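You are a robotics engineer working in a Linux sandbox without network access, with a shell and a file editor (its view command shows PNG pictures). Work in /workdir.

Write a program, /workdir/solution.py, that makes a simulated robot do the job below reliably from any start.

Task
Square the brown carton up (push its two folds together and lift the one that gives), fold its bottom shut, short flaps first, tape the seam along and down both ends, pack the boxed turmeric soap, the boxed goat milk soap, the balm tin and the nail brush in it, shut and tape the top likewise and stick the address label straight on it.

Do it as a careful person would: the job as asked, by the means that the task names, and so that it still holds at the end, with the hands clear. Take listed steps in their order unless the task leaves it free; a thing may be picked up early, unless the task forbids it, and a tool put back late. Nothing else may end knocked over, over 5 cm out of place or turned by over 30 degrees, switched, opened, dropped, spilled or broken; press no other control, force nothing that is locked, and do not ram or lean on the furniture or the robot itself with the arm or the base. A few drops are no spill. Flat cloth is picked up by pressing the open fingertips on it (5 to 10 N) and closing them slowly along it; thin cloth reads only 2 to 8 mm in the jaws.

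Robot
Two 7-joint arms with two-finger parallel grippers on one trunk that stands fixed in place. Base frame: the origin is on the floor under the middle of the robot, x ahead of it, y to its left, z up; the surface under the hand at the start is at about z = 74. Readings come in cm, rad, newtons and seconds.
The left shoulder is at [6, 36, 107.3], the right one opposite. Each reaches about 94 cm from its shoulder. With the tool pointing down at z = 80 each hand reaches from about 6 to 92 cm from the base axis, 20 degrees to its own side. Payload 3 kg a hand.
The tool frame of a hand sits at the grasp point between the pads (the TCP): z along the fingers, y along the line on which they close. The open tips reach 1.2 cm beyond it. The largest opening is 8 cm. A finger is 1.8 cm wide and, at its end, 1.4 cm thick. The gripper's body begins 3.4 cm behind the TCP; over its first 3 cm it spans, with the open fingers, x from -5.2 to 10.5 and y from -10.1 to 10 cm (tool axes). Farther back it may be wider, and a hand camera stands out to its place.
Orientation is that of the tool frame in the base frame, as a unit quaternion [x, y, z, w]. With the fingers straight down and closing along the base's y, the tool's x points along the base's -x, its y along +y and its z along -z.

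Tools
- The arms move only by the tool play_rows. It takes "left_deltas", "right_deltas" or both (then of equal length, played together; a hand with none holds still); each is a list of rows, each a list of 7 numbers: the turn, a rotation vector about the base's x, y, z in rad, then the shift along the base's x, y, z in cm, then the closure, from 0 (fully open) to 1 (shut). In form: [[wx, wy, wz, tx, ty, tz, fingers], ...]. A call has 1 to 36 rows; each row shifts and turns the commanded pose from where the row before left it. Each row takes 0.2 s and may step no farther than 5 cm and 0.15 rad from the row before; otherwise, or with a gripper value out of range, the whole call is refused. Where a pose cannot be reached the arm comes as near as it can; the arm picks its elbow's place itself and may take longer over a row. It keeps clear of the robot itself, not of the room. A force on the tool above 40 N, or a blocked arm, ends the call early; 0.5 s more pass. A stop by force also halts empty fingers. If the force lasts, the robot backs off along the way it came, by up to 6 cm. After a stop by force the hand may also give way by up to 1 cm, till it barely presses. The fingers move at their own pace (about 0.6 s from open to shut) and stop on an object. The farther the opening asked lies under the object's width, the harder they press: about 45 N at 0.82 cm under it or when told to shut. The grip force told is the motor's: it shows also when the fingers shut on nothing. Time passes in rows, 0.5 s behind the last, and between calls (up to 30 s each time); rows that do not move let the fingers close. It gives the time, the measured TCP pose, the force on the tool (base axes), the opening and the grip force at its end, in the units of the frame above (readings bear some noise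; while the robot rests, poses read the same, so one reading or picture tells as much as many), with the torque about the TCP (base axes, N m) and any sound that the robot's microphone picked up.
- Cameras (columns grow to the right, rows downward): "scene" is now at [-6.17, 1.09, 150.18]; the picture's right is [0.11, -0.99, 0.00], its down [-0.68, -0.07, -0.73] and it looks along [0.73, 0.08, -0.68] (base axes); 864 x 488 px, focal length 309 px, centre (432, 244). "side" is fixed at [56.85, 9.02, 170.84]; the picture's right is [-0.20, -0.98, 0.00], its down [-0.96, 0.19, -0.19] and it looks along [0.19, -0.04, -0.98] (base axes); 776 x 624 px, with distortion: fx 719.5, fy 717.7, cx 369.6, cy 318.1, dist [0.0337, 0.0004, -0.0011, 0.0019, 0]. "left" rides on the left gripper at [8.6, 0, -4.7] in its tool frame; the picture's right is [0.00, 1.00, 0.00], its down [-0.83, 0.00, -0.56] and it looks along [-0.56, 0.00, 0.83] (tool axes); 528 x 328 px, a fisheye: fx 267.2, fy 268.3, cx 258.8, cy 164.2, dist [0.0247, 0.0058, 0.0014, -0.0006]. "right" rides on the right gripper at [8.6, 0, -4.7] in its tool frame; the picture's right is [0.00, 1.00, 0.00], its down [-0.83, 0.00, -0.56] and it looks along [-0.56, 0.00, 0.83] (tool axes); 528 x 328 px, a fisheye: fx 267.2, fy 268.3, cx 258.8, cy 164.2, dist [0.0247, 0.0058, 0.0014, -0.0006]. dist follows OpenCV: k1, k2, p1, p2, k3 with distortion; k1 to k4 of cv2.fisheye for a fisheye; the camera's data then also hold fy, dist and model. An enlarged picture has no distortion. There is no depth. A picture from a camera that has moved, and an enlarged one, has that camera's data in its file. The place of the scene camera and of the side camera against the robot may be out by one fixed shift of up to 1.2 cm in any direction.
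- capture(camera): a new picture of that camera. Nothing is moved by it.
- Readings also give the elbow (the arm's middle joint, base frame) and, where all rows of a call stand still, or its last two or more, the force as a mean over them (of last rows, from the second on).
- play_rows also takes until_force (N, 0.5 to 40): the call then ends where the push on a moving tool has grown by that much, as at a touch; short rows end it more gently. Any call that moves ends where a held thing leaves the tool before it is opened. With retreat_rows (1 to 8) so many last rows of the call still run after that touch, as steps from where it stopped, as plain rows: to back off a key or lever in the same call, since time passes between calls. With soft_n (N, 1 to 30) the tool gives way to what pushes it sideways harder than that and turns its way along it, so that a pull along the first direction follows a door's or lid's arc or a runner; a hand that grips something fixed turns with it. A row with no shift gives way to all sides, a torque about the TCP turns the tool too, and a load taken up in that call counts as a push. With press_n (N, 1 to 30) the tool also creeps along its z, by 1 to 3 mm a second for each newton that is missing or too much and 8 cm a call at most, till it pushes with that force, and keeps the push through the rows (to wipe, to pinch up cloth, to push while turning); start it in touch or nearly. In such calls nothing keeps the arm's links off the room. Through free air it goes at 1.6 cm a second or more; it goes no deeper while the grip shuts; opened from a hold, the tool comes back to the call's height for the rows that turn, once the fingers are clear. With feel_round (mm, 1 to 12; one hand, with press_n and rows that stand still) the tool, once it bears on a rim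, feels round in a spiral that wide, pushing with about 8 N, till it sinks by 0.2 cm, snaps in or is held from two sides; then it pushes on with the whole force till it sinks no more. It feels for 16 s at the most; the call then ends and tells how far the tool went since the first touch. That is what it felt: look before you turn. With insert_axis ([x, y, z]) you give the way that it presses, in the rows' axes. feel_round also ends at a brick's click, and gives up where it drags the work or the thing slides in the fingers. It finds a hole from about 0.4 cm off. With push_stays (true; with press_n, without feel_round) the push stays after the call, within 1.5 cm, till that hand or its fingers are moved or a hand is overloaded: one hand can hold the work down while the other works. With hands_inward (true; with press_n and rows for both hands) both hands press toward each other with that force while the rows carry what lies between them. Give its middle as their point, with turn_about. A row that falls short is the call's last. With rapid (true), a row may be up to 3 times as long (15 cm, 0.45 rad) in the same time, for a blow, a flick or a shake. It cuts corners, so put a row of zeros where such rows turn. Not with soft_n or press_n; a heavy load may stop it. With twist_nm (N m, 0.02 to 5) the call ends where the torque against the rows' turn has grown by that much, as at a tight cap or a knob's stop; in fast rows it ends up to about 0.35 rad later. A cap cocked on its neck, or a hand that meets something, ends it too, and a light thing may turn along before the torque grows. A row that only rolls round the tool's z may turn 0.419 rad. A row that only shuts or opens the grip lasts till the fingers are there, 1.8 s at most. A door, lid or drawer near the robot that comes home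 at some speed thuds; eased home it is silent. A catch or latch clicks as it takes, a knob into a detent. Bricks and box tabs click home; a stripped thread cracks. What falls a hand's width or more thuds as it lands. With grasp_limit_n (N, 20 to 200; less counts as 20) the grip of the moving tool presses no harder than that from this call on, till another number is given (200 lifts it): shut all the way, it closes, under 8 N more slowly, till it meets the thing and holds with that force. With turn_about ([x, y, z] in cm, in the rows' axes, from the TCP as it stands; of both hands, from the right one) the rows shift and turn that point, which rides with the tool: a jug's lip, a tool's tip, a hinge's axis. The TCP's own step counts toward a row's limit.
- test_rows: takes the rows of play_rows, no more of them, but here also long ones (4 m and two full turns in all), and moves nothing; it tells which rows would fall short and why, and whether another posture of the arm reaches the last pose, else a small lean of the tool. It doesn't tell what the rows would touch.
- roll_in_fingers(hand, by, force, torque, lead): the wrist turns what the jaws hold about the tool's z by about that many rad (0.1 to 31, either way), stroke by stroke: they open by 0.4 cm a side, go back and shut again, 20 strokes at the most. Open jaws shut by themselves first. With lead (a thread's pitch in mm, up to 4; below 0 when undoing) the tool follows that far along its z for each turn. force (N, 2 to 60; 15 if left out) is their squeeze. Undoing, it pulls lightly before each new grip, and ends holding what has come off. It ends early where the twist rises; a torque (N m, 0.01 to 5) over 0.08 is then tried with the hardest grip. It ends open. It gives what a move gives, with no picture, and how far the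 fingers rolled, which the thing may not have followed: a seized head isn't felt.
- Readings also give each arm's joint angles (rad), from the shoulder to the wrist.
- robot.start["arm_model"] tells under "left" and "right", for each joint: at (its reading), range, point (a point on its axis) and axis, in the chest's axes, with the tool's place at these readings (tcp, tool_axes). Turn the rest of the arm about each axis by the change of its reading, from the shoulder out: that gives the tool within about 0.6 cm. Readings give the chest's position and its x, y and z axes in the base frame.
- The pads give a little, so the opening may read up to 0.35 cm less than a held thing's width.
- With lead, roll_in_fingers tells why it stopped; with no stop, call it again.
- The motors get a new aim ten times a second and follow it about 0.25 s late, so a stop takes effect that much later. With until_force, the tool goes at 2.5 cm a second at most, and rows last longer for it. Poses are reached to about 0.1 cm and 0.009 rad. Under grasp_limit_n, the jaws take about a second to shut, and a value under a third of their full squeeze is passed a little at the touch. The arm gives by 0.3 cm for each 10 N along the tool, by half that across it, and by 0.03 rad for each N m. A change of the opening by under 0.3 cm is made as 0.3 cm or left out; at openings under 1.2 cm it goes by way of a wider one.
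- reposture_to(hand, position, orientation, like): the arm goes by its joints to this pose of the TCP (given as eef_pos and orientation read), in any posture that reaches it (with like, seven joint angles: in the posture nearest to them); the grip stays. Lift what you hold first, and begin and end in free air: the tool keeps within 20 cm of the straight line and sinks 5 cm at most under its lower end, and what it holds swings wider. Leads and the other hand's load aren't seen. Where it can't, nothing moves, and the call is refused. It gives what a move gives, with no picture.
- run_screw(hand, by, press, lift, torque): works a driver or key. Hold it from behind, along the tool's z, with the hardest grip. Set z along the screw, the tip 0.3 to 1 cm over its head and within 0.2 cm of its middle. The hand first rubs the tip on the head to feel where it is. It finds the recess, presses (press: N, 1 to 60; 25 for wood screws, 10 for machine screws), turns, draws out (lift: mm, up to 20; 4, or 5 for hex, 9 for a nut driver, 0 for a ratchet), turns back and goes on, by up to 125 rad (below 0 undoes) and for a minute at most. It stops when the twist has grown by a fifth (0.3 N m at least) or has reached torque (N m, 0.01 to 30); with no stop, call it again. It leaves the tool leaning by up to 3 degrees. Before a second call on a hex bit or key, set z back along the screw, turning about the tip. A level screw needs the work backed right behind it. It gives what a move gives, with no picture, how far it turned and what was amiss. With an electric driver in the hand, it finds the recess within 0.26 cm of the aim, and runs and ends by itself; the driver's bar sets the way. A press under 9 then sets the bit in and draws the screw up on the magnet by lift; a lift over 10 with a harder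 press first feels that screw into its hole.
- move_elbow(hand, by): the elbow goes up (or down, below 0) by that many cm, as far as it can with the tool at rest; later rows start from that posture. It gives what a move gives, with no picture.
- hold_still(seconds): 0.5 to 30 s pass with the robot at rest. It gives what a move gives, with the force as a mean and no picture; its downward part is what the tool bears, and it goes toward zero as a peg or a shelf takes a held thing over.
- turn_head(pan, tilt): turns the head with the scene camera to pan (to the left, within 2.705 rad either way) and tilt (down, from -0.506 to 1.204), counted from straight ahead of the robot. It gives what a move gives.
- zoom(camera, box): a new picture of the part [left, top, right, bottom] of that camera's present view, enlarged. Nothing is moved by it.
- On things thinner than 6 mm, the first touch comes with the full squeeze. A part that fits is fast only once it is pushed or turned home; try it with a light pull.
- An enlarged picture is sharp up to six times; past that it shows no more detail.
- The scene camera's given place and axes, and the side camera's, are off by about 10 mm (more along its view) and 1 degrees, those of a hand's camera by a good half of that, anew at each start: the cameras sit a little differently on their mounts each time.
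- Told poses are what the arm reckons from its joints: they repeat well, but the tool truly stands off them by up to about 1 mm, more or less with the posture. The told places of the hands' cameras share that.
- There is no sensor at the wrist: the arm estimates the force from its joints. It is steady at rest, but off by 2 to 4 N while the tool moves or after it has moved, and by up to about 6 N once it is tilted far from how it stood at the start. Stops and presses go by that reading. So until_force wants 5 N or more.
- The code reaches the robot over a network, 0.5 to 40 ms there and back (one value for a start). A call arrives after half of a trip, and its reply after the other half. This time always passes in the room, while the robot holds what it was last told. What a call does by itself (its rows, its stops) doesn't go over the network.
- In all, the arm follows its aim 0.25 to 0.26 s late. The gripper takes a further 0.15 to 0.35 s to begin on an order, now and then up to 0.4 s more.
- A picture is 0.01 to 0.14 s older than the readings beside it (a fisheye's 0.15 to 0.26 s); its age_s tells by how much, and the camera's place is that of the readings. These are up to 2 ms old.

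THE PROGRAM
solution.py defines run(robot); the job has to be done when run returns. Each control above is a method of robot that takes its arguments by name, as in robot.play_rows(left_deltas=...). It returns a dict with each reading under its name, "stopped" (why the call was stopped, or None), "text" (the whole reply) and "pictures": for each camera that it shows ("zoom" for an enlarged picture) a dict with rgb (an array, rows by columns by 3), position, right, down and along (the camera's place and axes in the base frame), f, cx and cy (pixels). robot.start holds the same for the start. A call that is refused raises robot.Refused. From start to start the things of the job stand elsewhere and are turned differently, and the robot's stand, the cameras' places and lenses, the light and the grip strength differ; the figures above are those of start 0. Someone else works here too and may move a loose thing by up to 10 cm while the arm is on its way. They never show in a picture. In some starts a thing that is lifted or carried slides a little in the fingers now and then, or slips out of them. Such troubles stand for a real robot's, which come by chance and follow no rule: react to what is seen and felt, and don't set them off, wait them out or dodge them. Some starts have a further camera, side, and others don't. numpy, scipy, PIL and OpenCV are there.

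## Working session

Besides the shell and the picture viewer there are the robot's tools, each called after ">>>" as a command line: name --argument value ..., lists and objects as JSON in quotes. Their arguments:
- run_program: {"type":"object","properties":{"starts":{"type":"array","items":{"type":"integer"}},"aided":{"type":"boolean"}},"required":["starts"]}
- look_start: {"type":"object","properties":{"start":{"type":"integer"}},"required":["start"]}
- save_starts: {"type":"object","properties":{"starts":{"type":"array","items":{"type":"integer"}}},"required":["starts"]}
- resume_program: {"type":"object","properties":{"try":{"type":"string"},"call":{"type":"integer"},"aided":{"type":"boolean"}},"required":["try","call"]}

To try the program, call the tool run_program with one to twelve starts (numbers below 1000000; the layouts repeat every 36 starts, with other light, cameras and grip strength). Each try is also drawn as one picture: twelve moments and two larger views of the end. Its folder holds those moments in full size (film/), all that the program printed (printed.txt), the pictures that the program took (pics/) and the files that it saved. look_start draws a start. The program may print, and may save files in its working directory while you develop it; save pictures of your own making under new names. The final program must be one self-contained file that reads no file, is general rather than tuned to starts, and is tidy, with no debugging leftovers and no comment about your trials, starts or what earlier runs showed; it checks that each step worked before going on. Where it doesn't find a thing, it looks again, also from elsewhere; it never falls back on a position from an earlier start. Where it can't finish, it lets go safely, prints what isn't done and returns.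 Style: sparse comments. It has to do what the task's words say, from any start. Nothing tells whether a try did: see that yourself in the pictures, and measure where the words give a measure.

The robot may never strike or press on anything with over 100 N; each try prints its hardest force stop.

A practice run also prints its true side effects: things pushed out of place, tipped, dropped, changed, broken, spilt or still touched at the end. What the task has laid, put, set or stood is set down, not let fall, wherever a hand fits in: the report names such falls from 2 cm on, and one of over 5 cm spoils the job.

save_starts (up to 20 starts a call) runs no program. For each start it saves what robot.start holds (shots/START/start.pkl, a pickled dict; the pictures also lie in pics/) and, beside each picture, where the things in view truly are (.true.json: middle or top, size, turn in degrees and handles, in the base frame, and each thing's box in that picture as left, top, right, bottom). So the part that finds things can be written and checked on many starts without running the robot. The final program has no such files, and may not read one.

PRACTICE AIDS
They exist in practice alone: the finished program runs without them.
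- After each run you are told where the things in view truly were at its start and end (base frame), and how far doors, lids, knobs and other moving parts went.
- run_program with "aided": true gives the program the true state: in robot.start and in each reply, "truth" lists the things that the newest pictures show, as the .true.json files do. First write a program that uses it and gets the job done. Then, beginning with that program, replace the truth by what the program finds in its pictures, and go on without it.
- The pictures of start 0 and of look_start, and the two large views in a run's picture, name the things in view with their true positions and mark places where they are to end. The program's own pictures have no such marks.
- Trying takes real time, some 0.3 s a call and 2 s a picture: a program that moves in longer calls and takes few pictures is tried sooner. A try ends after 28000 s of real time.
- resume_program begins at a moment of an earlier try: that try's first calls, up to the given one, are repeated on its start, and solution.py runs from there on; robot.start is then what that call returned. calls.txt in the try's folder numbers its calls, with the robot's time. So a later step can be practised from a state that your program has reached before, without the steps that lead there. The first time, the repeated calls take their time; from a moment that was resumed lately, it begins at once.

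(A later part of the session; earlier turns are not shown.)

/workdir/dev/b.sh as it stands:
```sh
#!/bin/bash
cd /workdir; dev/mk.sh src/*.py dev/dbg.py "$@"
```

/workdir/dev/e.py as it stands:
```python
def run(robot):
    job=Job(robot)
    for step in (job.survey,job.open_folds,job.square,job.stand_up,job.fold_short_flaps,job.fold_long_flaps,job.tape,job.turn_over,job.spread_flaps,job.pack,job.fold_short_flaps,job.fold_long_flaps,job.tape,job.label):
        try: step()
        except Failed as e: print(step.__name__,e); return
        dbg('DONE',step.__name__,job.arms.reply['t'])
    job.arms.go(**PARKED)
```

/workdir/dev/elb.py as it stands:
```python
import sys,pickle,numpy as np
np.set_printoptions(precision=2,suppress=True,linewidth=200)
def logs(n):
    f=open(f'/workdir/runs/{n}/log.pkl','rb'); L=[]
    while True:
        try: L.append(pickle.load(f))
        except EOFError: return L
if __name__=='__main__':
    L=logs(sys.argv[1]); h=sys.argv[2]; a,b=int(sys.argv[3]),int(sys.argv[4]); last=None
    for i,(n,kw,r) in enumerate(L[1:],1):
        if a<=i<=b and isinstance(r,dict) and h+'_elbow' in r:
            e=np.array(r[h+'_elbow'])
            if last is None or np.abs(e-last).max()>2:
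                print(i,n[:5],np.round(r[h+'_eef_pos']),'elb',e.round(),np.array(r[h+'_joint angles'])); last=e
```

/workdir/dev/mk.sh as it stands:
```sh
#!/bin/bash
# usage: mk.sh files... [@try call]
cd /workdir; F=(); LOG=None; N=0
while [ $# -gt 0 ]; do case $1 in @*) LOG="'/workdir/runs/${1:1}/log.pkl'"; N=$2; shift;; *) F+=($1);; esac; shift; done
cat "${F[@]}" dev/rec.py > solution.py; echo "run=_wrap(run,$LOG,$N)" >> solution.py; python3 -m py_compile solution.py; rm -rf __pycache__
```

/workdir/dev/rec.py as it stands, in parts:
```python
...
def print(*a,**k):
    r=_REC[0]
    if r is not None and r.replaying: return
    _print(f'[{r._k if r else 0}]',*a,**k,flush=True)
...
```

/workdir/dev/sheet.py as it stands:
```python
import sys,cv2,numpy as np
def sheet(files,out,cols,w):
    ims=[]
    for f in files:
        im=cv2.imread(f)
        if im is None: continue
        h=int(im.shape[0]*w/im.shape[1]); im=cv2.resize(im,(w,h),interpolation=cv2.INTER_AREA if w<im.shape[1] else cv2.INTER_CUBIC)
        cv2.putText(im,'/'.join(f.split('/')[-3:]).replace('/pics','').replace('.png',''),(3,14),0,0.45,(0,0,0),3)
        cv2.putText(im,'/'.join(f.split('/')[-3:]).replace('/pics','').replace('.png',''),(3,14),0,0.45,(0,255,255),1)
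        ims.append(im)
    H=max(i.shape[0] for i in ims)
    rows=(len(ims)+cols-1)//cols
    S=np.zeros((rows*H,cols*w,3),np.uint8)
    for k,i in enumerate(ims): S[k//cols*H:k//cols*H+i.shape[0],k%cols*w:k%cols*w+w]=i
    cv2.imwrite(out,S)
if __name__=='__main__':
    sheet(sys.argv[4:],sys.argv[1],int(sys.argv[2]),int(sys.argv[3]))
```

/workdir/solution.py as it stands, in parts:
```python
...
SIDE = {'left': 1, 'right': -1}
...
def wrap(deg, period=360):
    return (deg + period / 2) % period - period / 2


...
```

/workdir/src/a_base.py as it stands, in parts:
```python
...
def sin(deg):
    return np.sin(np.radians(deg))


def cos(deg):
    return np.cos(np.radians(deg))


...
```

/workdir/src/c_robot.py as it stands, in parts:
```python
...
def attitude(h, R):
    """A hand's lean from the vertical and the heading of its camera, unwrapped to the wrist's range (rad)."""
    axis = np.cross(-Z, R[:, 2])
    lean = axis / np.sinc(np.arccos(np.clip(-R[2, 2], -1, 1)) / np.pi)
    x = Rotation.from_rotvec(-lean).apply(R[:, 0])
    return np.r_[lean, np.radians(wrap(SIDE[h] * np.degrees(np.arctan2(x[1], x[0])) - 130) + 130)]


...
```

```bash
cd /workdir && awk -F'[][]' '$2>99' runs/064_start21/dbg.txt | cut -c1-260
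```

```text
[100]   go circle_round:775 t176.8 l [ 59.66  11.57 105.51] F[ 2 -1 -2] w7.96 e33 r [ 69.17 -18.3  105.58] F[ 0 -1 -1] w8.01
[101]   go find_box:594 t178.7 l [ 67.01   4.89 107.42] F[ 0 -1 -1] w0.0 e32 r [ 61.81 -11.68 107.5 ] F[ 1 -1 -1] w0.0
[104] SEE find_box:594 standing [ 64.33  -3.54 -16.91  90.36  79.18  77.92   0.82   0.77] 0.92 | TRUE mid [64.35 -3.55 86.4 ] front [66.6, 3.8, 86.4] yaw 163.0 tilt 90 th 89.4 kB0 kT1 fB0 fT1 lB92 lT-0 rB92
[104] DONE fold_short_flaps 179.7
[106]   go fold_long_flaps:814 t182.7 l [ 67.6   14.16 102.51] F[ 0  0 -2] w4.76 e41 r [ 57.14 -19.92 102.53] F[ 0 -1  0] w4.78
[108]   go fold_long_flaps:816 t185.8 l [65.41  6.98 96.89] F[-1  0 -3] w4.76 e36 r [ 59.42 -12.79  97.  ] F[-1 -3  1] w4.78
[109]   go fold_long_flaps:818 t190.4 l [63.67  1.01 92.9 ] F[1 0 4] w4.76 e34 r [61.16 -6.82 93.  ] F[ 0 -4  7] w4.78
[111]   go fold_long_flaps:820 t197.5 l [ 66.19   9.42 100.83] F[ 2  2 -3] w4.76 e37 r [ 58.59 -15.27 100.92] F[ 0 -2 -1] w4.78
[112]   go find_box:594 t199.5 l [ 66.93   4.77 107.44] F[ 0  0 -2] w0.0 e29 r [ 61.74 -11.88 107.5 ] F[ 1 -1 -2] w0.0
[115] SEE find_box:594 standing [ 64.36  -3.4  -17.16  90.13  76.17  72.32  52.05  50.75] 0.85 | TRUE mid [64.3  -3.45 86.4 ] front [66.6, 3.9, 86.4] yaw 163.0 tilt 90 th 89.5 kB50 kT0 fB51 fT1 lB91 lT-0 rB92
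[115] DONE fold_long_flaps 200.5
[116]   go take_gun:888 t203.4 r [ 73.64 -39.49  96.01] F[ 1 -1  0] w8.01
[118] SEE take_gun:888 gun [ 67.93 -43.65  16.47] 0.96 | TRUE [72.5, -40.5, 77.4] yaw 17.0 tilt 0 [[64.0, -44.8, 77.4]]
[119]   go take_gun:890 t206.7 r [ 68.06 -43.41  84.58] F[0 0 0] w6.39
[121] FIT take_gun:891 [ 68.01 -43.64  16.39] 0.97
[122]   go take_gun:895 t211.8 r [ 68.13 -43.41  77.56] F[ 1 -1  0] w6.39
[123]   go take_gun:896 t213.3 r [ 68.1  -43.52  77.57] F[ 1 -1  0] w2.19
[124]   go take_gun:897 t215.4 r [ 68.08 -43.45  81.5 ] F[ 0 -1 -7] w2.19
[125]   go tape:943 t218.7 r [ 59.99 -35.81 104.15] F[ 0 -1 -5] w2.19 M[-0.4  0.4  0. ]
[126]   go find_box:594 t219.4 l [ 67.     4.94 107.42] F[ 1  0 -2] w0.0 e29
[128] SEE find_box:594 standing [ 64.25  -3.47 -17.05  90.41  74.39  69.24  51.46  50.74] 0.86 | TRUE mid [64.3  -3.45 86.4 ] front [66.6, 3.9, 86.4] yaw 163.0 tilt 90 th 89.5 kB50 fB51 fT1 lB91 lT-0 rB92
[129]   go tape:946 t227.3 l [ 61.36  -2.83 100.94] F[ 1  2 -3] w7.96 e26 r [ 75.9  -25.6  114.14] F[-1 -5 -4] w2.19 M[0.  0.4 0.7]
[130]   go tape:947 t231.0 l [61.35 -2.96 92.88] F[ 0  1 18] w7.8 e23
[131]   go tape:948 t235.1 r [ 82.48  -8.83 105.77] F[ 0 -5 -3] w2.19 M[-0.1  0.3  0.6]
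[132]   go meet_wall:924 t236.6 r [ 81.27  -8.43 105.73] F[ 3 -6 -4] w2.19 M[0.2 0.3 0.8]
[133]   go meet_wall:924 t237.3 r [ 81.    -8.36 105.76] F[ 0 -7 -4] w2.19 M[0.1 0.2 0.6]
[134]   go meet_wall:924 t238.1 r [ 80.76  -8.28 105.76] F[ 0 -6 -5] w2.19 M[0.3 0.2 0.6]
[135]   go meet_wall:924 t238.8 r [ 80.57  -8.22 105.7 ] F[ 1 -8 -3] w2.19 M[0.1 0.  0.6]
[136]   go meet_wall:924 t239.5 r [ 80.4   -8.21 105.78] F[ 4 -6 -4] w2.19 M[ 0.  -0.3  0.6]
[137]   go tape:951 t242.0 r [ 80.38  -8.24 109.71] F[ 3 -6 -4] w2.19 M[-0.2 -0.4  0.4]
[138]   go tape:952 t246.4 r [ 76.93  -7.07 111.8 ] F[ 0 -5 -1] w2.19 M[0.2 0.2 0.7]
[139]   go tape:953 t248.9 r [ 72.45  -5.66 111.92] F[ 0 -5  1] w2.19 M[-0.1  0.3  0.5] >> heard: rip
[140]   go tape:954 t250.4 l [61.4  -2.82 94.87] F[ 3  0 -2] w7.96 e24
[141]   go tape:955 t255.6 l [66.    1.83 94.33] F[ 2  0 -2] w3.94 e40
[142]   go tape:956 t257.1 l [65.95  1.68 92.88] F[-2  0 14] w3.94 e39
[143]   go tape:957 t264.2 r [ 48.05   1.78 110.92] F[ 0 -4  0] w2.19 M[-0.1  0.3  0.5] >> heard: rip, rip, rip, rip, rip
[144]   go tape:958 t270.5 r [ 36.17   5.36 102.89] F[ 0 -6 -2] w2.19 M[0.1 0.4 0.7]
[145]   go meet_wall:924 t271.2 r [ 36.47   5.26 102.86] F[-2 -5 -2] w2.19 M[-0.1  0.4  0.5]
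[146]   go meet_wall:924 t271.9 r [ 36.69   5.21 102.93] F[-2 -6 -4] w2.19 M[0.1 0.4 0.6]
[147]   go meet_wall:924 t272.6 r [ 36.92   5.14 102.91] F[-2 -4 -3] w2.19 M[0.  0.5 0.5]
[148]   go meet_wall:924 t273.4 r [ 37.22   5.09 102.91] F[-2 -5 -5] w2.19 M[0.  0.4 0.5]
[149]   go meet_wall:924 t274.2 r [ 37.44   5.08 102.92] F[-2 -5 -5] w2.19 M[0.1 0.4 0.4]
[150]   go meet_wall:924 t274.9 r [ 37.69   4.99 102.92] F[-1 -5 -6] w2.19 M[0.1 0.5 0.5]
[151]   go meet_wall:924 t275.6 r [ 37.78   4.95 102.87] F[-4 -5 -4] w2.19 M[0.  0.7 0.5]
[152]   go meet_wall:924 t276.4 r [ 38.01   4.84 102.81] F[-5 -3 -3] w2.21 M[0.1 1.1 0.5] >> heard: rip
[153]   go tape:961 t278.1 r [38.03  4.84 99.81] F[-3 -5 -2] w2.21 M[0.1 0.7 0.7] >> heard: rip
[154]   go tape:961 t279.8 r [38.07  4.81 96.83] F[-3 -6 -3] w2.21 M[0.2 0.9 0.7] >> heard: rip
[155]   go tape:961 t281.9 r [40.67  4.12 99.88] F[-2 -5 -4] w2.23 M[0.2 0.7 0.4]
[156]   go tape:961 t283.1 r [ 41.67   3.73 100.71] F[-3 -5 -4] w2.23 M[0.  0.5 0.3]
[157]   go tape:961 t284.3 r [ 42.52   3.55 101.29] F[-4 -5 -3] w2.23 M[0.1 0.7 0.6] >> heard: snap
[158]   go tape:964 t286.4 r [ 38.5    4.66 102.25] F[ 0 -5 -3] w2.23 M[0.1 0.5 0.5]
[159]   go tape:966 t289.8 l [ 66.06  12.27 102.89] F[-1  0 -2] w3.94 e44 r [ 39.15 -10.17 106.24] F[-2 -4 -2] w2.23 M[-0.2  0.6  0.3]
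[160]   go return_gun:909 t296.6 r [ 67.88 -43.47  82.56] F[ 1 -1 -4] w2.19
[161]   go return_gun:910 t299.1 r [ 67.86 -43.49  77.74] F[ 0 -2  0] w2.19
[162]   go return_gun:911 t301.0 r [ 67.87 -43.43  77.59] F[ 2 -1  0] w6.36
[163]   go return_gun:912 t303.1 r [ 67.88 -43.41  96.11] F[1 0 0] w6.36
[164]   go find_box:594 t306.0 l [ 66.82   4.68 107.36] F[ 0 -2 -1] w0.0 e33 r [ 61.47 -11.76 107.4 ] F[ 0 -1 -2] w0.0
[167] SEE find_box:594 standing [ 64.4   -3.26 -17.03  90.24  69.21  66.27  88.96  89.13] 0.84 | TRUE mid [64.4  -3.35 86.4 ] front [66.7, 4.0, 86.4] yaw 163.0 tilt 90 th 89.4 kB90 kT0 fB90 fT2 lB92 rB92
[167] DONE tape 307.0
[169]   go turn_over:866 t314.9 l [69.42 12.02 95.48] F[-1 -1 -4] w3.6 e38 r [ 59.74 -18.79  95.6 ] F[ 0 -3  0] w3.6
[171]   go turn_over:869 t317.4 l [67.96  6.15 83.8 ] F[ 0 -4  0] w3.6 e36 r [ 61.66 -13.24  83.75] F[ 0 -4 -1] w3.6
[172]   go turn_over:870 t319.2 l [67.68  5.36 83.55] F[ 2 11 -5] w3.6 e36 r [ 62.21 -12.22  83.79] F[ -6 -16   3] w3.6
[173]   go turn_over:876 t326.9 l [65.89  6.16 88.43] F[ 3 18 -8] w3.64 e35 r [ 60.67 -12.27  88.77] F[ -2 -24   2] w3.59
[174]   go turn_over:876 t336.2 l [65.96  6.28 87.66] F[ 5 21 -7] w3.64 e35 r [ 60.77 -12.34  88.38] F[ -2 -28   9] w3.67
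[175]   go turn_over:876 t338.3 l [65.77  6.23 86.08] F[ 4 18 -6] w3.59 e35 r [ 60.26 -12.03  87.62] F[ -4 -24  10] w3.67
[176]   go turn_over:878 t340.8 l [65.86  6.69 84.83] F[-2 -2 -4] w3.6 e35 r [ 59.35 -12.67  85.94] F[ 1 -4 -1] w3.6
[177]   go turn_over:869 t348.3 l [66.97  6.36 85.15] F[-1  0 -4] w3.6 e37 r [ 60.53 -13.02  86.16] F[-1 -5  1] w3.6 >> heard: thud, thud
[178]   go turn_over:870 t350.0 l [66.43  4.74 85.14] F[-1 -1 -5] w3.6 e37 r [ 61.09 -11.39  86.14] F[-2 -5  1] w3.6
[179]   go turn_over:876 t357.8 l [68.25  4.03 83.65] F[-1  1 -5] w3.6 e34 r [ 62.93 -11.97  84.66] F[-1 -6  2] w3.6
[180]   go turn_over:876 t365.5 l [68.21  4.02 82.58] F[ 0 -2 -4] w3.6 e34 r [ 62.93 -11.93  83.59] F[ 0 -4  2] w3.6
[181]   go turn_over:876 t367.2 l [68.23  4.01 82.4 ] F[ 0 -2 -4] w3.6 e33 r [ 62.85 -12.    83.72] F[ 0 -4  1] w3.6 >> right hand out of reach, approached as far as the arm can: row 6 (row 6: joint 2, 7 at its end (1 is at the shoulder); short by 0.2 cm and 0
[182]   go turn_over:878 t367.9 l [68.22  4.09 82.28] F[ 0 -2 -4] w3.6 e34 r [ 62.85 -12.    83.73] F[ 0 -5 -1] w3.6 >> right hand out of reach, approached as far as the arm can: row 1 (row 1: joint 2, 7 at its end (1 is at the shoulder); short by 0.4 cm and 0
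[183]   go turn_over:879 t375.7 l [69.72  8.42 85.48] F[ 1 -1 -5] w3.6 e36 r [ 62.08 -16.31  85.52] F[ 1 -4 -1] w3.6
[184]   go turn_over:879 t378.1 l [ 71.89  14.6  101.52] F[ 0  1 -2] w3.6 e34 r [ 60.5  -22.67 101.38] F[ 0 -3  1] w3.6
[185]   go find_box:594 t384.3 l [ 68.78   4.51 102.91] F[ 1  0 -2] w0.0 e28 r [ 63.56 -12.66 102.82] F[0 1 1] w0.0
[188] SEE find_box:594 standing [ 79.24   8.77 -87.6   89.88  -7.75   0.    -6.22   0.  ] 0.02 | TRUE front [51.9, 45.6, 0.2] yaw 114.0 tilt 0 
[189]   go find_box:594 t386.9 l [ 65.59   7.75 107.06] F[ 1 -1 -2] w0.0 e30 r [ 59.11 -13.4  106.97] F[ 1  0 -1] w0.0
[192] SEE find_box:594 standing [ 65.44  -4.   -17.1   89.84 -20.   -15.7  -17.08 -20.  ] 0.05 | TRUE front [51.9, 45.6, 0.2] yaw 114.0 tilt 0 
[193]   go find_box:594 t389.7 l [ 73.2    5.4  107.03] F[-1 -3 -1] w0.0 e28 r [ 66.71 -15.78 106.96] F[-1  0  0] w0.0
[196] SEE find_box:594 standing [ 66.1   -4.   -17.03  89.76   0.     0.     0.     0.  ] 0.00 | TRUE front [51.9, 45.6, 0.2] yaw 114.0 tilt 0 
```

View /workdir/runs/064_start21/film.png

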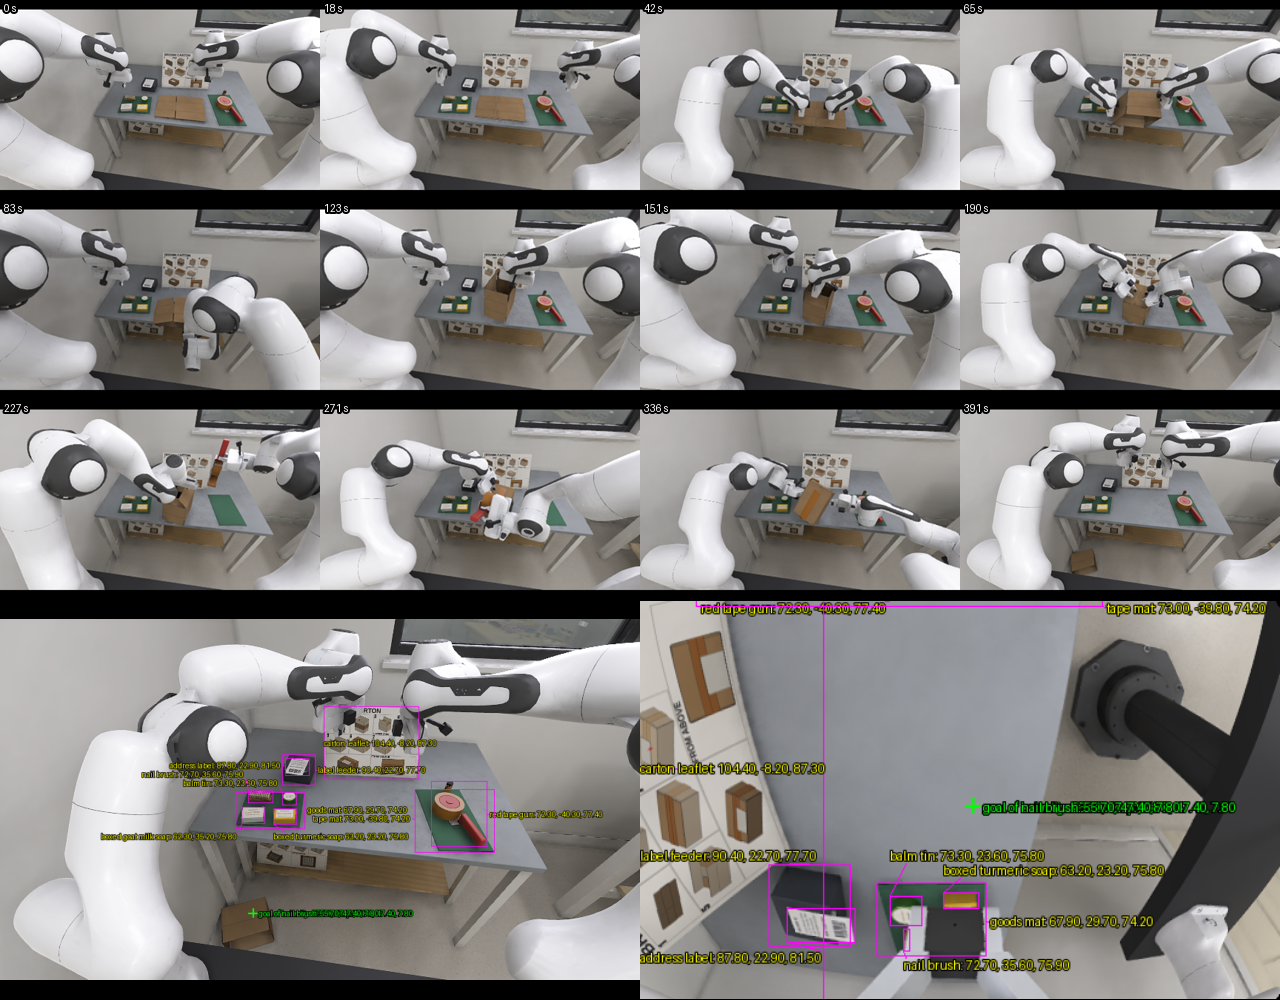

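```bash
cd /workdir && ls runs/064_start21/film; grep -E "squeeze|mid " runs/047_start26/printed.txt | tail -22 | cut -c1-220; python3 dev/elb.py 064_start21 right 168 177; python3 dev/elb.py 064_start21 left 168 177
```

```text
00_0s.png
01_18s.png
02_42s.png
03_65s.png
04_83s.png
05_123s.png
06_151s.png
07_190s.png
08_227s.png
09_271s.png
10_336s.png
11_391s.png
[157] open squeeze -1.4 [-3.4  0.   1.3] [-4.2  3.1  2.6] [-0.4   1.09  0.79  1.63  0.97  0.81 -0.09] [-0.3   0.63  0.49  2.16  2.12  0.87 -0.73]
[158] shut squeeze 6.5 [0.1 7.2 0.8] [-4.3 -5.1  3. ] [-0.39  1.09  0.8   1.63  0.99  0.79 -0.1 ] [-0.28  0.65  0.5   2.13  2.14  0.85 -0.73]
[159] mid squeeze 6.2 [-0.9  7.5  1.3] [-5.1 -4.2  2.3] [-0.28  0.87  0.65  1.62  0.86  1.04  0.78] [-0.34  0.47  0.58  2.18  1.75  0.75  0.33]
[161] end squeeze 6.2 [-0.2  7.9  6.6] [-4.5 -3.8  5.2] [-0.15  1.03  0.48  1.35  0.76  1.44  1.62] [-0.37  0.63  0.55  2.09  1.4   0.98  1.27]
[166] open squeeze -2.3 [-3.8 -0.3  0.7] [-4.5  4.7  1.6] [-0.56  1.07  0.9   1.82  1.05  0.75 -0.42] [-0.34  0.57  0.53  2.3   2.25  0.96 -1.04]
[167] shut squeeze 6.8 [-1.4  8.1  1.5] [-6.4 -4.6  3. ] [-0.55  1.08  0.92  1.83  1.07  0.72 -0.43] [-0.31  0.59  0.54  2.27  2.28  0.95 -1.04]
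[168] mid squeeze 6.7 [-1.6  7.6  0.5] [-6.8 -4.8  0.1] [-0.36  0.9   0.72  1.71  0.91  0.92  0.5 ] [-0.36  0.51  0.62  2.2   1.91  0.72 -0.02]
[170] end squeeze 6.7 [-1.5  8.7  3.3] [-4.7 -4.3  3.8] [-0.11  1.17  0.48  1.21  0.72  1.37  1.45] [-0.33  0.76  0.51  1.98  1.4   0.89  1.04]
168 move_ [ 61. -12. 107.] elb [ 19. -32. 137.] [ 0.1   0.18  0.33  1.84 -0.07  1.13 -0.82]
169 play_ [ 60. -19.  96.] elb [ 23. -38. 135.] [-0.21  0.29  0.23  2.33  1.79  1.21  0.15]
171 play_ [ 62. -13.  84.] elb [ 32. -37. 128.] [-0.11  0.65  0.24  2.16  1.98  1.19 -0.6 ]
173 play_ [ 61. -12.  89.] elb [ 29. -37. 130.] [-0.12  0.54  0.25  2.17  1.79  1.19 -1.18]
174 play_ [ 61. -12.  88.] elb [ 25. -61. 100.] [-1.18  1.73  1.25  2.28 -0.24  0.19 -3.68]
177 play_ [ 61. -13.  86.] elb [ 28. -60. 109.] [-1.06  1.43  1.25  2.18  1.64  0.29 -0.94]
168 move_ [ 67.   5. 107.] elb [ 25.  29. 132.] [ 0.26  0.44  0.27  1.47 -0.12  1.25 -1.33]
169 play_ [69. 12. 95.] elb [ 34.  38. 124.] [-0.16  0.79  0.28  1.55  1.19  1.49  0.49]
171 play_ [68.  6. 84.] elb [ 37.  36. 118.] [-0.09  1.01  0.33  1.51  1.25  1.33 -0.15]
173 play_ [66.  6. 88.] elb [ 36.  35. 120.] [-0.03  0.92  0.25  1.5   1.16  1.49  1.2 ]
175 play_ [66.  6. 86.] elb [ 37.  35. 118.] [-0.02  1.    0.23  1.42  1.14  1.54  1.49]
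177 play_ [67.  6. 85.] elb [ 36.  37. 119.] [-0.15  0.97  0.38  1.59  1.27  1.31 -0.43]
```

```bash
cd /workdir && grep -o "clasp(P,v,p0,7[.0-9]*)" runs/047_start26/solution.py runs/056_start26/solution.py; python3 - <<'E'
p='src/c_robot.py'; s=open(p).read()
s=s.replace('''    return np.r_[lean, np.radians(wrap(SIDE[h] * np.degrees(np.arctan2(x[1], x[0])) - 130) + 130)]''','''    middle = 130 - 60 * SIDE[h] * R[1, 2]
    return np.r_[lean, np.radians(wrap(SIDE[h] * np.degrees(np.arctan2(x[1], x[0])) - middle) + middle)]''')
open(p,'w').write(s)
p='src/e_job.py'; s=open(p).read()
s=s.replace("7.45","7.55")
open(p,'w').write(s)
E
dev/b.sh dev/e.py @064_start21 167
```

```text
runs/047_start26/solution.py:clasp(P,v,p0,7.45)
runs/056_start26/solution.py:clasp(P,v,p0,7.45)
```

>>> resume_program --try "064_start21" --call 167 --aided true

```text
start 21: the program ran to its end; ended at 682 s after 201 calls; force stops 0; side effects: order carton front top is still touched; order gun is still touched; picture: runs/065_start21/film.png
truly, at the start (base frame, cm): brown carton middle [69.4, 2.1, 74.2], turned -90.0 degrees; boxed turmeric soap middle [63.3, 23.2, 75.8], turned -83.0 degrees; brown carton inside top [65.2, 2.1, 81.8], turned -90.0 degrees; boxed goat milk soap middle [62.3, 35.2, 75.8], turned -78.0 degrees; balm tin middle [73.3, 23.6, 75.8], turned -85.0 degrees; nail brush middle [72.7, 35.6, 75.9], turned -91.0 degrees; address label middle [87.8, 22.9, 81.5], turned -95.0 degrees; brown carton back wall middle [69.3, -12.9, 75.1], turned to 178.0 degrees (shut 90.0, open 0.0); brown carton back bottom flap middle [60.7, -12.8, 75.1], turned to 0.0 degrees (shut 90.0, open 0.0); brown carton back top flap middle [78.0, -12.9, 75.1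], turned to 0.0 degrees (shut 90.0, open 0.0); goods mat middle [67.9, 29.7, 74.2], turned -85.0 degrees; brown carton front bottom flap middle [60.8, 2.1, 74.2], turned to 0.0 degrees (shut 90.0, open 0.0); red tape gun middle [72.5, -40.5, 77.4], turned 17.0 degrees; brown carton front top flap middle [78.0, 2.1, 74.2], turned to 0.0 degrees (shut 90.0, open 0.0); brown carton left wall middle [69.4, 5.6, 74.8], turned to 2.0 degrees (shut 90.0, open 0.0); brown carton left bottom flap middle [61.2, 5.6, 74.8], turned to 0.0 degrees (shut 90.0, open 0.0)
truly, at the end (base frame, cm): brown carton middle [70.2, 4.4, 79.0], turned -32.0 degrees; boxed turmeric soap middle [64.5, -4.7, 75.7], turned -122.0 degrees; brown carton inside top [66.1, -2.1, 74.8], turned -32.0 degrees; boxed goat milk soap middle [64.5, -4.8, 78.2], turned -122.0 degrees; balm tin middle [68.5, 1.9, 75.6], turned -27.0 degrees; nail brush middle [65.1, -3.9, 81.0], turned 58.0 degrees; address label middle [87.8, 22.9, 81.5], turned -95.0 degrees; brown carton front top flap middle [68.2, 1.1, 83.7], turned to 91.1 degrees (shut 90.0, open 0.0); brown carton left top flap middle [59.9, 1.8, 82.5], turned to 103.5 degrees (shut 90.0, open 0.0); red tape gun middle [45.8, 3.6, 94.8], turned -12.0 degrees; brown carton right top flap middle [72.5, -6.1, 82.8], turned to 99.8 degrees (shut 90.0, open 0.0); brown carton back top flap middle [63.3, -7.0, 87.0], turned to 33.0 degrees (shut 90.0, open 0.0); brown carton front bottom flap middle [68.2, 1.1, 74.2], turned to 90.1 degrees (shut 90.0, open 0.0); brown carton back wall middle [62.2, -8.7, 79.0], turned to 90.7 degrees (shut 90.0, open 0.0); brown carton left wall middle [56.7, 3.8, 79.0], turned to 89.3 degrees (shut 90.0, open 0.0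); brown carton left bottom flap middle [60.0, 1.8, 74.5], turned to 89.8 degrees (shut 90.0, open 0.0)
truly, parts that move: brown carton back wall turns from 90 (shut) to 0 (open) degrees: 178 at the start, 90.5 to 178 on the way, 90.7 at the end; brown carton back bottom flap turns from 90 (shut) to 0 (open) degrees: 0 at the start, 0 to 90.4 on the way, 90.1 at the end; brown carton back top flap turns from 90 (shut) to 0 (open) degrees: 0 at the start, -96.5 to 90.4 on the way, 33 at the end; brown carton front bottom flap turns from 90 (shut) to 0 (open) degrees: 0 at the start, 0 to 90.4 on the way, 90.1 at the end; brown carton front top flap turns from 90 (shut) to 0 (open) degrees: 0 at the start, -96.9 to 91.1 on the way, 91.1 at the end; brown carton left wall turns from 90 (shut) to 0 (open) degrees: 2 at the start, 2 to 89.5 on the way, 89.3 at the end; brown carton left bottom flap turns from 90 (shut) to 0 (open) degrees: 0 at the start, 0 to 91.6 on the way, 89.8 at the end; brown carton right bottom flap turns from 90 (shut) to 0 (open) degrees: 92.1 at the start, 89.9 to 92.1 on the way, 89.9 at the end
[368] tape the tape gun does not meet the wall
```

```bash
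cd /workdir; awk -F'[][]' '$2>167' runs/065_start21/dbg.txt | grep -E "SEE|FIT|>>|DONE" | cut -c1-250
```

```text
[183] SEE find_box:595 standing [ 65.85  -4.01 -18.98  89.13   0.36  -0.3    0.96   1.67] 0.95 | TRUE mid [65.8  -4.05 79.  ] front [68.2, 3.3, 79.0] yaw -19.0 tilt 90 th 89.4 kB90 kT0 fB90 fT1 lB91 lT0 rT0
[183] DONE turn_over 349.1
[197] SEE find_box:595 standing [ 65.57  -3.93 -19.2   89.2   -4.57  -4.71 -52.33 -54.73] 0.81 | TRUE mid [65.5  -4.05 79.  ] front [67.9, 3.3, 79.0] yaw -19.0 tilt 90 th 89.4 kB90 kT-55 fB90 fT-55 lT-4 rT-5
[197] DONE spread_flaps 378.5
[200]   go find_label:1043 t385.5 l [ 78.    25.88 101.19] F[ 0 -2 -1] w7.96 e33 >> left hand out of reach, approached as far as the arm can: row 9 (row 9: the arm is stretched; short by 0.3 cm and 0.0 rad)
[202] SEE find_label:1043 label [87.82 22.94 -4.74 81.53] 1.02 | TRUE [87.8, 22.9, 81.5] yaw -95.0 tilt 0 
[205] SEE find_good:976 good [63.22 23.22 97.19 74.46] 1.02 | TRUE [63.2, 23.2, 75.8] yaw -83.0 tilt 0 
[208] SEE find_good:976 good [ 62.21  35.31 102.26  74.48] 1.03 | TRUE [62.3, 35.2, 75.8] yaw -78.0 tilt 0 
[211] SEE find_good:976 good [73.24 23.67 36.   74.6 ] 0.84 | TRUE [73.3, 23.6, 75.8] yaw -85.0 tilt 0 
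[214] SEE find_good:976 good [72.64 35.59 88.63 74.42] 1.02 | TRUE [72.7, 35.6, 75.9] yaw -91.0 tilt 0 
[217] SEE find_good:976 good [63.22 23.22 97.21 74.47] 1.02 | TRUE [63.2, 23.2, 75.8] yaw -83.0 tilt 0 
[220] FIT take_good:996 [63.16 23.31 97.28 74.53] 1.00
[228] SEE pack:1024 standing [ 65.55  -4.01 -19.22  89.93  -4.4   -4.83 -55.35 -55.36] 0.79 | TRUE mid [65.5  -4.05 79.  ] front [67.9, 3.3, 79.0] yaw -19.0 tilt 90 th 89.4 kB90 kT-55 fB90 fT-55 lB90 lT-4 rT-5
[236] SEE find_good:976 good [ 62.21  35.31 102.26  74.47] 1.03 | TRUE [62.3, 35.2, 75.8] yaw -78.0 tilt 0 
[239] FIT take_good:996 [ 62.18  35.29 102.14  74.53] 1.00
[247] SEE pack:1024 standing [ 65.28  -4.72 -19.2   89.9   -4.71  -4.75 -53.58 -55.3 ] 0.75 | TRUE mid [65.25 -4.75 79.  ] front [67.7, 2.6, 79.0] yaw -19.0 tilt 90 th 89.4 kB90 kT-55 fB90 fT-55 lB90 lT-4 rT-5
[255] SEE find_good:976 good [73.23 23.64 90.   74.6 ] 0.92 | TRUE [73.3, 23.6, 75.8] yaw -85.0 tilt 0 
[258] FIT take_good:996 [73.22 23.57 90.   74.62] 0.84
[266] SEE pack:1024 standing [ 65.28  -4.81 -19.14  89.    -4.96  -4.67 -55.64 -53.4 ] 0.86 | TRUE mid [65.25 -4.75 79.  ] front [67.7, 2.6, 79.0] yaw -19.0 tilt 90 th 89.4 kT-55 fB90 fT-55 lB90 lT-4 rT-5
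[273] SEE find_good:976 good [72.64 35.57 88.76 74.42] 1.02 | TRUE [72.7, 35.6, 75.9] yaw -91.0 tilt 0 
[276] FIT take_good:996 [72.66 35.55 88.67 74.36] 0.82
[284] SEE pack:1024 standing [ 65.44  -4.3  -19.41  89.69  -5.2   -4.88 -55.45 -55.57] 0.86 | TRUE mid [65.35 -4.4  79.  ] front [67.8, 2.9, 79.0] yaw -19.0 tilt 90 th 89.4 kB90 kT-55 fB90 fT-55 lB90 lT-4 rT-5
[293] SEE find_box:595 standing [ 65.45  -4.29 -19.43  89.36  -4.68  -4.6  -51.59 -55.11] 0.79 | TRUE mid [65.35 -4.4  79.  ] front [67.8, 2.9, 79.0] yaw -19.0 tilt 90 th 89.4 kB90 kT-55 fB90 fT-55 lT-4 rT-5
[293] DONE pack 539.0
[305] SEE find_box:595 standing [ 65.53  -4.33 -19.21  89.44  35.85  35.51 -52.53 -54.32] 0.85 | TRUE mid [65.45 -4.35 79.  ] front [67.9, 2.9, 79.0] yaw -19.0 tilt 90 th 89.4 kB90 kT-55 fB90 fT-55 lT36 rT35
[315] SEE find_box:595 standing [ 65.53  -4.31 -19.64  89.26  76.25  78.09 -52.63 -54.17] 0.89 | TRUE mid [65.45 -4.35 79.  ] front [68.0, 2.9, 79.0] yaw -19.0 tilt 90 th 89.4 kB90 kT-55 fB90 fT-55 lT93 rT92
[315] DONE fold_short_flaps 582.7
[327] SEE find_box:595 standing [ 65.48  -4.26 -19.59  89.14  75.07  76.1   50.18  50.01] 0.91 | TRUE mid [65.45 -4.3  79.  ] front [68.0, 3.0, 79.0] yaw -19.0 tilt 90 th 89.4 kB90 kT49 fB90 fT49 lB90 lT93 rT92
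[327] DONE fold_long_flaps 605.7
[330] SEE take_gun:889 gun [ 67.68 -43.47  16.1 ] 0.99 | TRUE [72.3, -40.3, 77.4] yaw 16.0 tilt 0 [[63.8, -44.6, 77.4]]
[333] FIT take_gun:892 [ 67.74 -43.47  16.06] 0.97
[340] SEE find_box:595 standing [ 65.42  -4.25 -19.45  89.5   72.91  74.27  50.16  48.42] 0.92 | TRUE mid [65.45 -4.3  79.  ] front [68.0, 3.0, 79.0] yaw -19.0 tilt 90 th 89.4 kT49 fB90 fT49 lT93 rT92
```

```bash
cd /workdir && awk -F'[][]' '$2>335' runs/065_start21/dbg.txt | grep -vE "SEE|FIT" | cut -c1-190
```

```text
[336]   go take_gun:898 t618.8 r [ 67.67 -43.54  81.44] F[ 1  0 -5] w2.19
[337]   go tape:944 t621.9 r [ 59.9  -36.09 104.1 ] F[-1  0 -5] w2.19 M[-0.3  0.2 -0.1]
[338]   go find_box:595 t622.6 l [ 68.41   3.8  102.91] F[2 0 0] w0.0 e29
[341]   go tape:947 t630.8 l [62.58 -3.52 93.65] F[ 2  2 -1] w7.99 e23 r [ 76.27 -27.18 106.69] F[-1 -6 -3] w2.19 M[-0.2  0.2  0.6]
[342]   go tape:948 t634.5 l [62.63 -3.66 85.44] F[-2  2 16] w7.85 e18
[343]   go tape:949 t638.7 r [ 83.66 -10.71  98.29] F[ 0 -5 -3] w2.19 M[-0.   0.2  0.6]
[344]   go meet_wall:925 t640.2 r [ 82.45 -10.34  98.23] F[-1 -6 -3] w2.19 M[-0.2  0.1  0.6]
[345]   go meet_wall:925 t640.9 r [ 82.23 -10.23  98.3 ] F[-2 -5 -3] w2.19 M[-0.2  0.3  0.5]
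[346]   go meet_wall:925 t641.6 r [ 81.97 -10.17  98.24] F[-2 -4 -4] w2.19 M[-0.   0.3  0.6]
[347]   go meet_wall:925 t642.3 r [ 81.69 -10.08  98.33] F[-1 -5 -4] w2.19 M[-0.   0.2  0.6]
[348]   go meet_wall:925 t643.0 r [81.55 -9.98 98.27] F[-1 -6 -4] w2.19 M[0.  0.3 0.5]
[349]   go meet_wall:925 t643.7 r [81.28 -9.99 98.28] F[ 2 -7 -3] w2.19 M[-0.3  0.   0.3]
[350]   go meet_wall:925 t644.5 r [81.16 -9.87 98.22] F[ 3 -6 -3] w2.19 M[-0.4 -0.3  0.3]
[351]   go tape:952 t647.0 r [ 81.03  -9.81 102.3 ] F[ 0 -5 -3] w2.21 M[-0.1 -0.   0.2]
[352]   go tape:953 t650.9 r [ 78.11  -8.84 104.3 ] F[-1 -6 -4] w2.19 M[0.  0.3 0.7]
[353]   go tape:954 t653.4 r [ 73.71  -7.25 104.48] F[ 0 -7 -2] w2.19 M[-0.3  0.3  0.6]
[354]   go tape:955 t654.9 l [62.57 -3.52 87.58] F[ 2  0 -2] w8.01 e20
[355]   go tape:956 t660.0 l [67.36  1.08 87.1 ] F[-1  4 -1] w4.0 e42
[356]   go tape:957 t661.5 l [67.4   1.02 85.47] F[ 2  4 13] w4.05 e42
[357]   go tape:958 t668.6 r [ 49.71   1.35 103.49] F[ 1 -3 -3] w2.19 M[0.2 0.3 0.7]
[358]   go tape:959 t675.0 r [37.95  5.55 95.54] F[ 1 -6  3] w2.3 M[-0.2 -0.4  0.7]
[359]   go meet_wall:925 t675.7 r [38.12  5.49 95.55] F[-2 -4  5] w2.3 M[-0.4 -0.4  0.6]
[360]   go meet_wall:925 t676.4 r [38.24  5.43 95.54] F[-6 -3  4] w2.3 M[-0.2 -0.4  0.4]
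[361]   go meet_wall:925 t677.1 r [38.43  5.49 95.62] F[-8 -1  5] w2.3 M[-0.2 -0.4  0.6]
[362]   go meet_wall:925 t677.8 r [38.53  5.4  95.64] F[-12   0   6] w2.3 M[-0.1 -0.4  0.4]
[363]   go meet_wall:925 t678.5 r [38.72  5.35 95.61] F[-13   0   8] w2.3 M[-0.1 -0.4  0.5]
[364]   go meet_wall:925 t679.2 r [38.82  5.35 95.65] F[-16   0  10] w2.3 M[-0.1 -0.4  0.4]
[365]   go meet_wall:925 t680.0 r [39.    5.26 95.67] F[-17   1   9] w2.3 M[-0.2 -0.4  0.3]
[366]   go meet_wall:925 t680.7 r [39.26  5.2  95.68] F[-16   0  10] w2.3 M[-0.2 -0.3  0.5]
[367]   go meet_wall:925 t681.4 r [39.49  5.13 95.65] F[-16  -1   9] w2.3 M[-0.1 -0.4  0.5]
[368]   go meet_wall:925 t682.1 r [39.84  4.93 95.64] F[-15  -1   8] w2.3 M[-0.2 -0.4  0.4]
```

```bash
cd /workdir && python3 - <<'E'
import sys; sys.path.insert(0,'dev')
from elb import *
from scipy.spatial.transform import Rotation as Ro
def show(n,a,b,G,yaw,zt):
    L=logs(n); u=np.array([np.cos(np.radians(yaw)),np.sin(np.radians(yaw)),0]); v=np.cross([0,0,1],u)
    print(n)
    for i,(nm,kw,r) in enumerate(L[1:],1):
        if a<=i<=b and nm=='capture':
            T={t['name']:t for t in r.get('truth',[])}
            if 'red tape gun' in T and last is not None:
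                t=T['red tape gun']; print('    gun in hand',R.T@(np.array(t['handles'][0])-last),R.T@(np.array(t['centre'])-last),t['foot_top_z'])
        if a<=i<=b and nm=='play_rows' and 'right_deltas' in kw:
            R=Ro.from_quat(r['right_orientation']).as_matrix(); last=np.array(r['right_eef_pos']); p=last+R@[-19.5,0,0]
            y=R[:,1]*np.sign(R[:,1]@(u+[0,0,1])); p=p-3.45*y-[*G,zt]
            F=np.array(r['right_force'])
            print(i,np.array([p@u,p@v,p[2]]),'beta %.1f'%np.degrees(np.arctan2(R[2,0],-R[:,0]@u)),'F',np.array([F@u,F@v,F[2]]).round(0),'M %.2f'%(np.array(r['right_ft_torque'])@v),r['right_width'],[l for l in r['text'].split('\n') if 'heard' in l])
        if i<a: last=None
L=logs('056_start26')
for i,(nm,kw,r) in enumerate(L[1:],1):
    if 140<=i<=154 and nm=='capture':
        T={t['name']:t for t in r.get('truth',[])}; print(i,[(k[13:],t['centre'],t.get('yaw')) for k,t in T.items() if k in('brown carton','brown carton back wall','brown carton left wall','brown carton right wall')])
import pickle; pickle.dump(0,open('/tmp/x','wb'))
T={t['name']:t for t in L[153][2].get('truth',[])} if L[153][0]=='capture' else {}
show('056_start26',149,181,(64.9,-4.6),-18,84)
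show('065_start21',343,358,(65.45,-4.3),-19.4,84)
E
```

```text
141 [('', [68.0, 2.7, 79.0], -16.0), ('left wall', [55.4, -1.8, 79.0], None), ('back wall', [64.4, -12.3, 79.0], None), ('right wall', [76.9, -7.9, 79.0], None)]
142 [('', [68.0, 2.7, 79.0], -16.0), ('left wall', [55.4, -1.8, 79.0], None), ('back wall', [64.4, -12.3, 79.0], None), ('right wall', [76.9, -7.9, 79.0], None)]
146 [('', [68.0, 2.7, 79.0], -16.0), ('left wall', [55.4, -1.8, 79.0], None), ('back wall', [64.4, -12.3, 79.0], None)]
150 [('', [68.0, 2.7, 79.0], -16.0), ('left wall', [55.4, -1.8, 79.0], None), ('back wall', [64.4, -12.3, 79.0], None)]
152 [('', [68.0, 2.7, 79.0], -16.0), ('left wall', [55.4, -1.8, 79.0], None), ('back wall', [64.4, -12.3, 79.0], None)]
153 [('', [68.0, 2.7, 79.0], -16.0), ('left wall', [55.4, -1.8, 79.0], None), ('back wall', [64.4, -12.3, 79.0], None)]
056_start26
149 [16.73  0.42  2.74] beta 88.0 F [-5.  2. -2.] M -0.16 2.2 []
    gun in hand [ 4.05 -0.05 -0.27] [-5.21  1.69 -0.14] [85.6, 116.7]
151 [16.19  0.42 -5.19] beta 93.9 F [-5.  2. -2.] M -0.06 2.2 []
    gun in hand [ 4.07 -0.06 -0.28] [-5.23  1.72 -0.2 ] [76.9, 108.4]
    gun in hand [ 4.07 -0.06 -0.28] [-5.23  1.72 -0.2 ] [76.9, 108.4]
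154 [14.66  0.38 -5.12] beta 94.0 F [-5.  4. -4.] M 0.07 2.2 []
    gun in hand [ 4.12 -0.04 -0.33] [-5.28  1.74 -0.17] [76.9, 108.5]
156 [14.27  0.33 -5.14] beta 94.1 F [-4.  2. -3.] M 0.09 2.2 []
    gun in hand [ 4.05  0.02 -0.3 ] [-5.25  1.71 -0.14] [76.9, 108.5]
158 [13.9   0.36 -5.16] beta 94.1 F [-5.  2. -1.] M 0.07 2.2 []
    gun in hand [ 4.07 -0.02 -0.35] [-5.23  1.76 -0.17] [76.9, 108.4]
160 [13.76  0.37 -5.17] beta 93.9 F [-4.  3. -3.] M -0.02 2.2 []
    gun in hand [ 4.06 -0.01 -0.31] [-5.24  1.76 -0.23] [77.0, 108.5]
162 [13.79  0.34 -5.19] beta 93.0 F [ 1.  3. -4.] M -0.59 2.2 []
    gun in hand [ 4.1   0.   -0.29] [-5.22  1.73 -0.18] [77.1, 108.4]
164 [13.77  0.29 -1.18] beta 93.0 F [-1.  4. -2.] M -0.65 2.2 []
    gun in hand [ 4.09 -0.05 -0.37] [-5.23  1.75 -0.13] [81.1, 112.4]
166 [11.42  0.41  1.02] beta 90.6 F [-5.  2.  6.] M 0.22 2.2 ['heard: rip']
    gun in hand [ 4.12  0.01 -0.31] [-5.26  1.75 -0.2 ] [83.8, 114.7]
168 [9.52 0.27 1.02] beta 88.4 F [-4.  1.  9.] M 0.01 2.2 ['heard: rip']
    gun in hand [ 4.09  0.02 -0.29] [-5.26  1.73 -0.2 ] [83.9, 114.9]
170 [7.47 0.26 1.01] beta 88.5 F [-2.  3. 10.] M 0.12 2.2 ['heard: rip']
    gun in hand [ 4.1  -0.04 -0.3 ] [-5.25  1.67 -0.23] [83.9, 115.0]
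    gun in hand [ 4.1  -0.04 -0.3 ] [-5.25  1.77 -0.2 ] [83.9, 114.9]
    gun in hand [ 4.1  -0.04 -0.3 ] [-5.25  1.67 -0.23] [83.9, 114.9]
    gun in hand [ 4.1  -0.04 -0.3 ] [-5.25  1.67 -0.23] [83.9, 114.9]
    gun in hand [ 4.1  -0.04 -0.3 ] [-5.25  1.67 -0.23] [83.9, 114.9]
179 [ 1.52 -0.07  0.99] beta 80.0 F [-3.  3.  7.] M -0.03 2.2 ['heard: rip, rip']
    gun in hand [ 4.08 -0.05 -0.29] [-5.26  1.68 -0.21] [83.7, 116.1]
181 [-3.4  -0.22  0.96] beta 71.8 F [-6.  3.  7.] M -0.23 2.2 ['heard: rip, rip']
065_start21
343 [14.59  0.03 -4.94] beta 93.7 F [ 2. -5. -3.] M 0.22 2.19 []
344 [13.35 -0.05 -5.01] beta 93.7 F [ 1. -6. -3.] M 0.08 2.19 []
345 [13.11 -0.01 -4.94] beta 93.7 F [ 0. -5. -3.] M 0.24 2.19 []
346 [12.84 -0.04 -5.  ] beta 93.7 F [ 0. -5. -4.] M 0.23 2.19 []
347 [12.53 -0.03 -4.9 ] beta 93.7 F [ 1. -5. -4.] M 0.18 2.19 []
348 [12.38  0.   -4.97] beta 93.7 F [ 1. -6. -4.] M 0.26 2.19 []
349 [12.31 -0.1  -5.  ] beta 93.1 F [ 4. -6. -3.] M -0.10 2.19 []
350 [12.33 -0.   -5.1 ] beta 92.6 F [ 5. -5. -3.] M -0.44 2.19 []
351 [11.88  0.06 -0.95] beta 93.5 F [ 2. -5. -3.] M -0.06 2.21 []
352 [10.   -0.08  0.8 ] beta 90.0 F [ 1. -6. -4.] M 0.25 2.19 []
353 [ 6.02 -0.06  0.87] beta 88.0 F [ 2. -6. -2.] M 0.16 2.19 []
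357 [-9.93  0.14  0.89] beta 59.9 F [ 2. -3. -3.] M 0.30 2.19 []
358 [-13.3    0.09  -0.25] beta 26.5 F [ 3. -5.  3.] M -0.42 2.3 []
```

```bash
cd /workdir && python3 - <<'E'
import sys; sys.path.insert(0,'dev')
from elb import *
from scipy.spatial.transform import Rotation as Ro
L=logs('065_start21'); r=L[368][2]
R=Ro.from_quat(r['right_orientation']).as_matrix(); p=np.array(r['right_eef_pos'])
print(R.T@(np.array([45.8,3.6,94.8])-p))
for i in (124,125,335,336):
    r=L[i][2]; print(i,r['right_eef_pos'],r['right_gripper_force'],r['right_width'])
for i in range(118,166):
    if L[i][0]=='capture':
        for t in L[i][2].get('truth',[]):
            if 'gun' in t['name']: print(i,t)
for i in range(328,345):
    if L[i][0]=='capture':
        for t in L[i][2].get('truth',[]):
            if 'gun' in t['name']: print(i,t)
L=logs('056_start26')
for i in range(139,147):
    if L[i][0]=='capture':
        for t in L[i][2].get('truth',[]):
            if 'gun' in t['name']: print(i,t)
    elif 'right_eef_pos' in L[i][2]: print(i,L[i][2]['right_eef_pos'])
E
ls runs/065_start21/film; python3 dev/sheet.py dev/s.png 2 700 runs/065_start21/film/1[01]*.png
```

```text
[-5.79  1.99  0.71]
124 [68.08, -43.45, 81.5] 27.8 2.19
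125 [59.99, -35.81, 104.15] 28.4 2.19
335 [67.75, -43.51, 77.46] 28.1 2.19
336 [67.67, -43.54, 81.44] 27.9 2.19
118 {'name': 'red tape gun', 'centre': [72.5, -40.5, 77.4], 'size': [30.7, 12.5, 5.8], 'yaw': 17.0, 'tilt': 0, 'foot_top_z': [74.5, 80.3], 'handles': [[64.0, -44.8, 77.4]]}
121 {'name': 'red tape gun', 'centre': [72.5, -40.5, 77.4], 'size': [30.7, 12.5, 5.8], 'yaw': 17.0, 'tilt': 0, 'foot_top_z': [74.5, 80.3], 'handles': [[64.0, -44.8, 77.4]]}
128 {'name': 'red tape gun', 'centre': [64.3, -32.7, 104.0], 'size': [30.7, 12.5, 5.8], 'yaw': 17.0, 'tilt': 1, 'foot_top_z': [100.9, 107.1], 'handles': [[55.9, -37.0, 104.1]]}
330 {'name': 'red tape gun', 'centre': [72.3, -40.3, 77.4], 'size': [30.7, 12.5, 5.8], 'yaw': 16.0, 'tilt': 0, 'foot_top_z': [74.5, 80.3], 'handles': [[63.8, -44.6, 77.4]]}
333 {'name': 'red tape gun', 'centre': [72.3, -40.3, 77.4], 'size': [30.7, 12.5, 5.8], 'yaw': 16.0, 'tilt': 0, 'foot_top_z': [74.5, 80.3], 'handles': [[63.8, -44.6, 77.4]]}
340 {'name': 'red tape gun', 'centre': [64.0, -33.1, 101.7], 'size': [30.7, 12.5, 5.8], 'yaw': 16.0, 'tilt': 25, 'foot_top_z': [92.4, 110.9], 'handles': [[56.4, -37.1, 105.7]]}
139 [62.24, -36.12, 97.73]
140 [62.22, -36.11, 97.75]
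143 [69.48, -42.75, 85.13]
144 [69.39, -42.76, 77.2]
145 [69.42, -42.75, 77.15]
146 {'name': 'red tape gun', 'centre': [74.4, -40.4, 77.4], 'size': [30.7, 12.5, 5.8], 'yaw': 7.0, 'tilt': 0, 'foot_top_z': [74.5, 80.3], 'handles': [[65.3, -43.3, 77.4]]}
00_171s.png
01_190s.png
02_227s.png
03_256s.png
04_286s.png
05_319s.png
06_378s.png
07_422s.png
08_471s.png
09_524s.png
10_616s.png
11_682s.png
```

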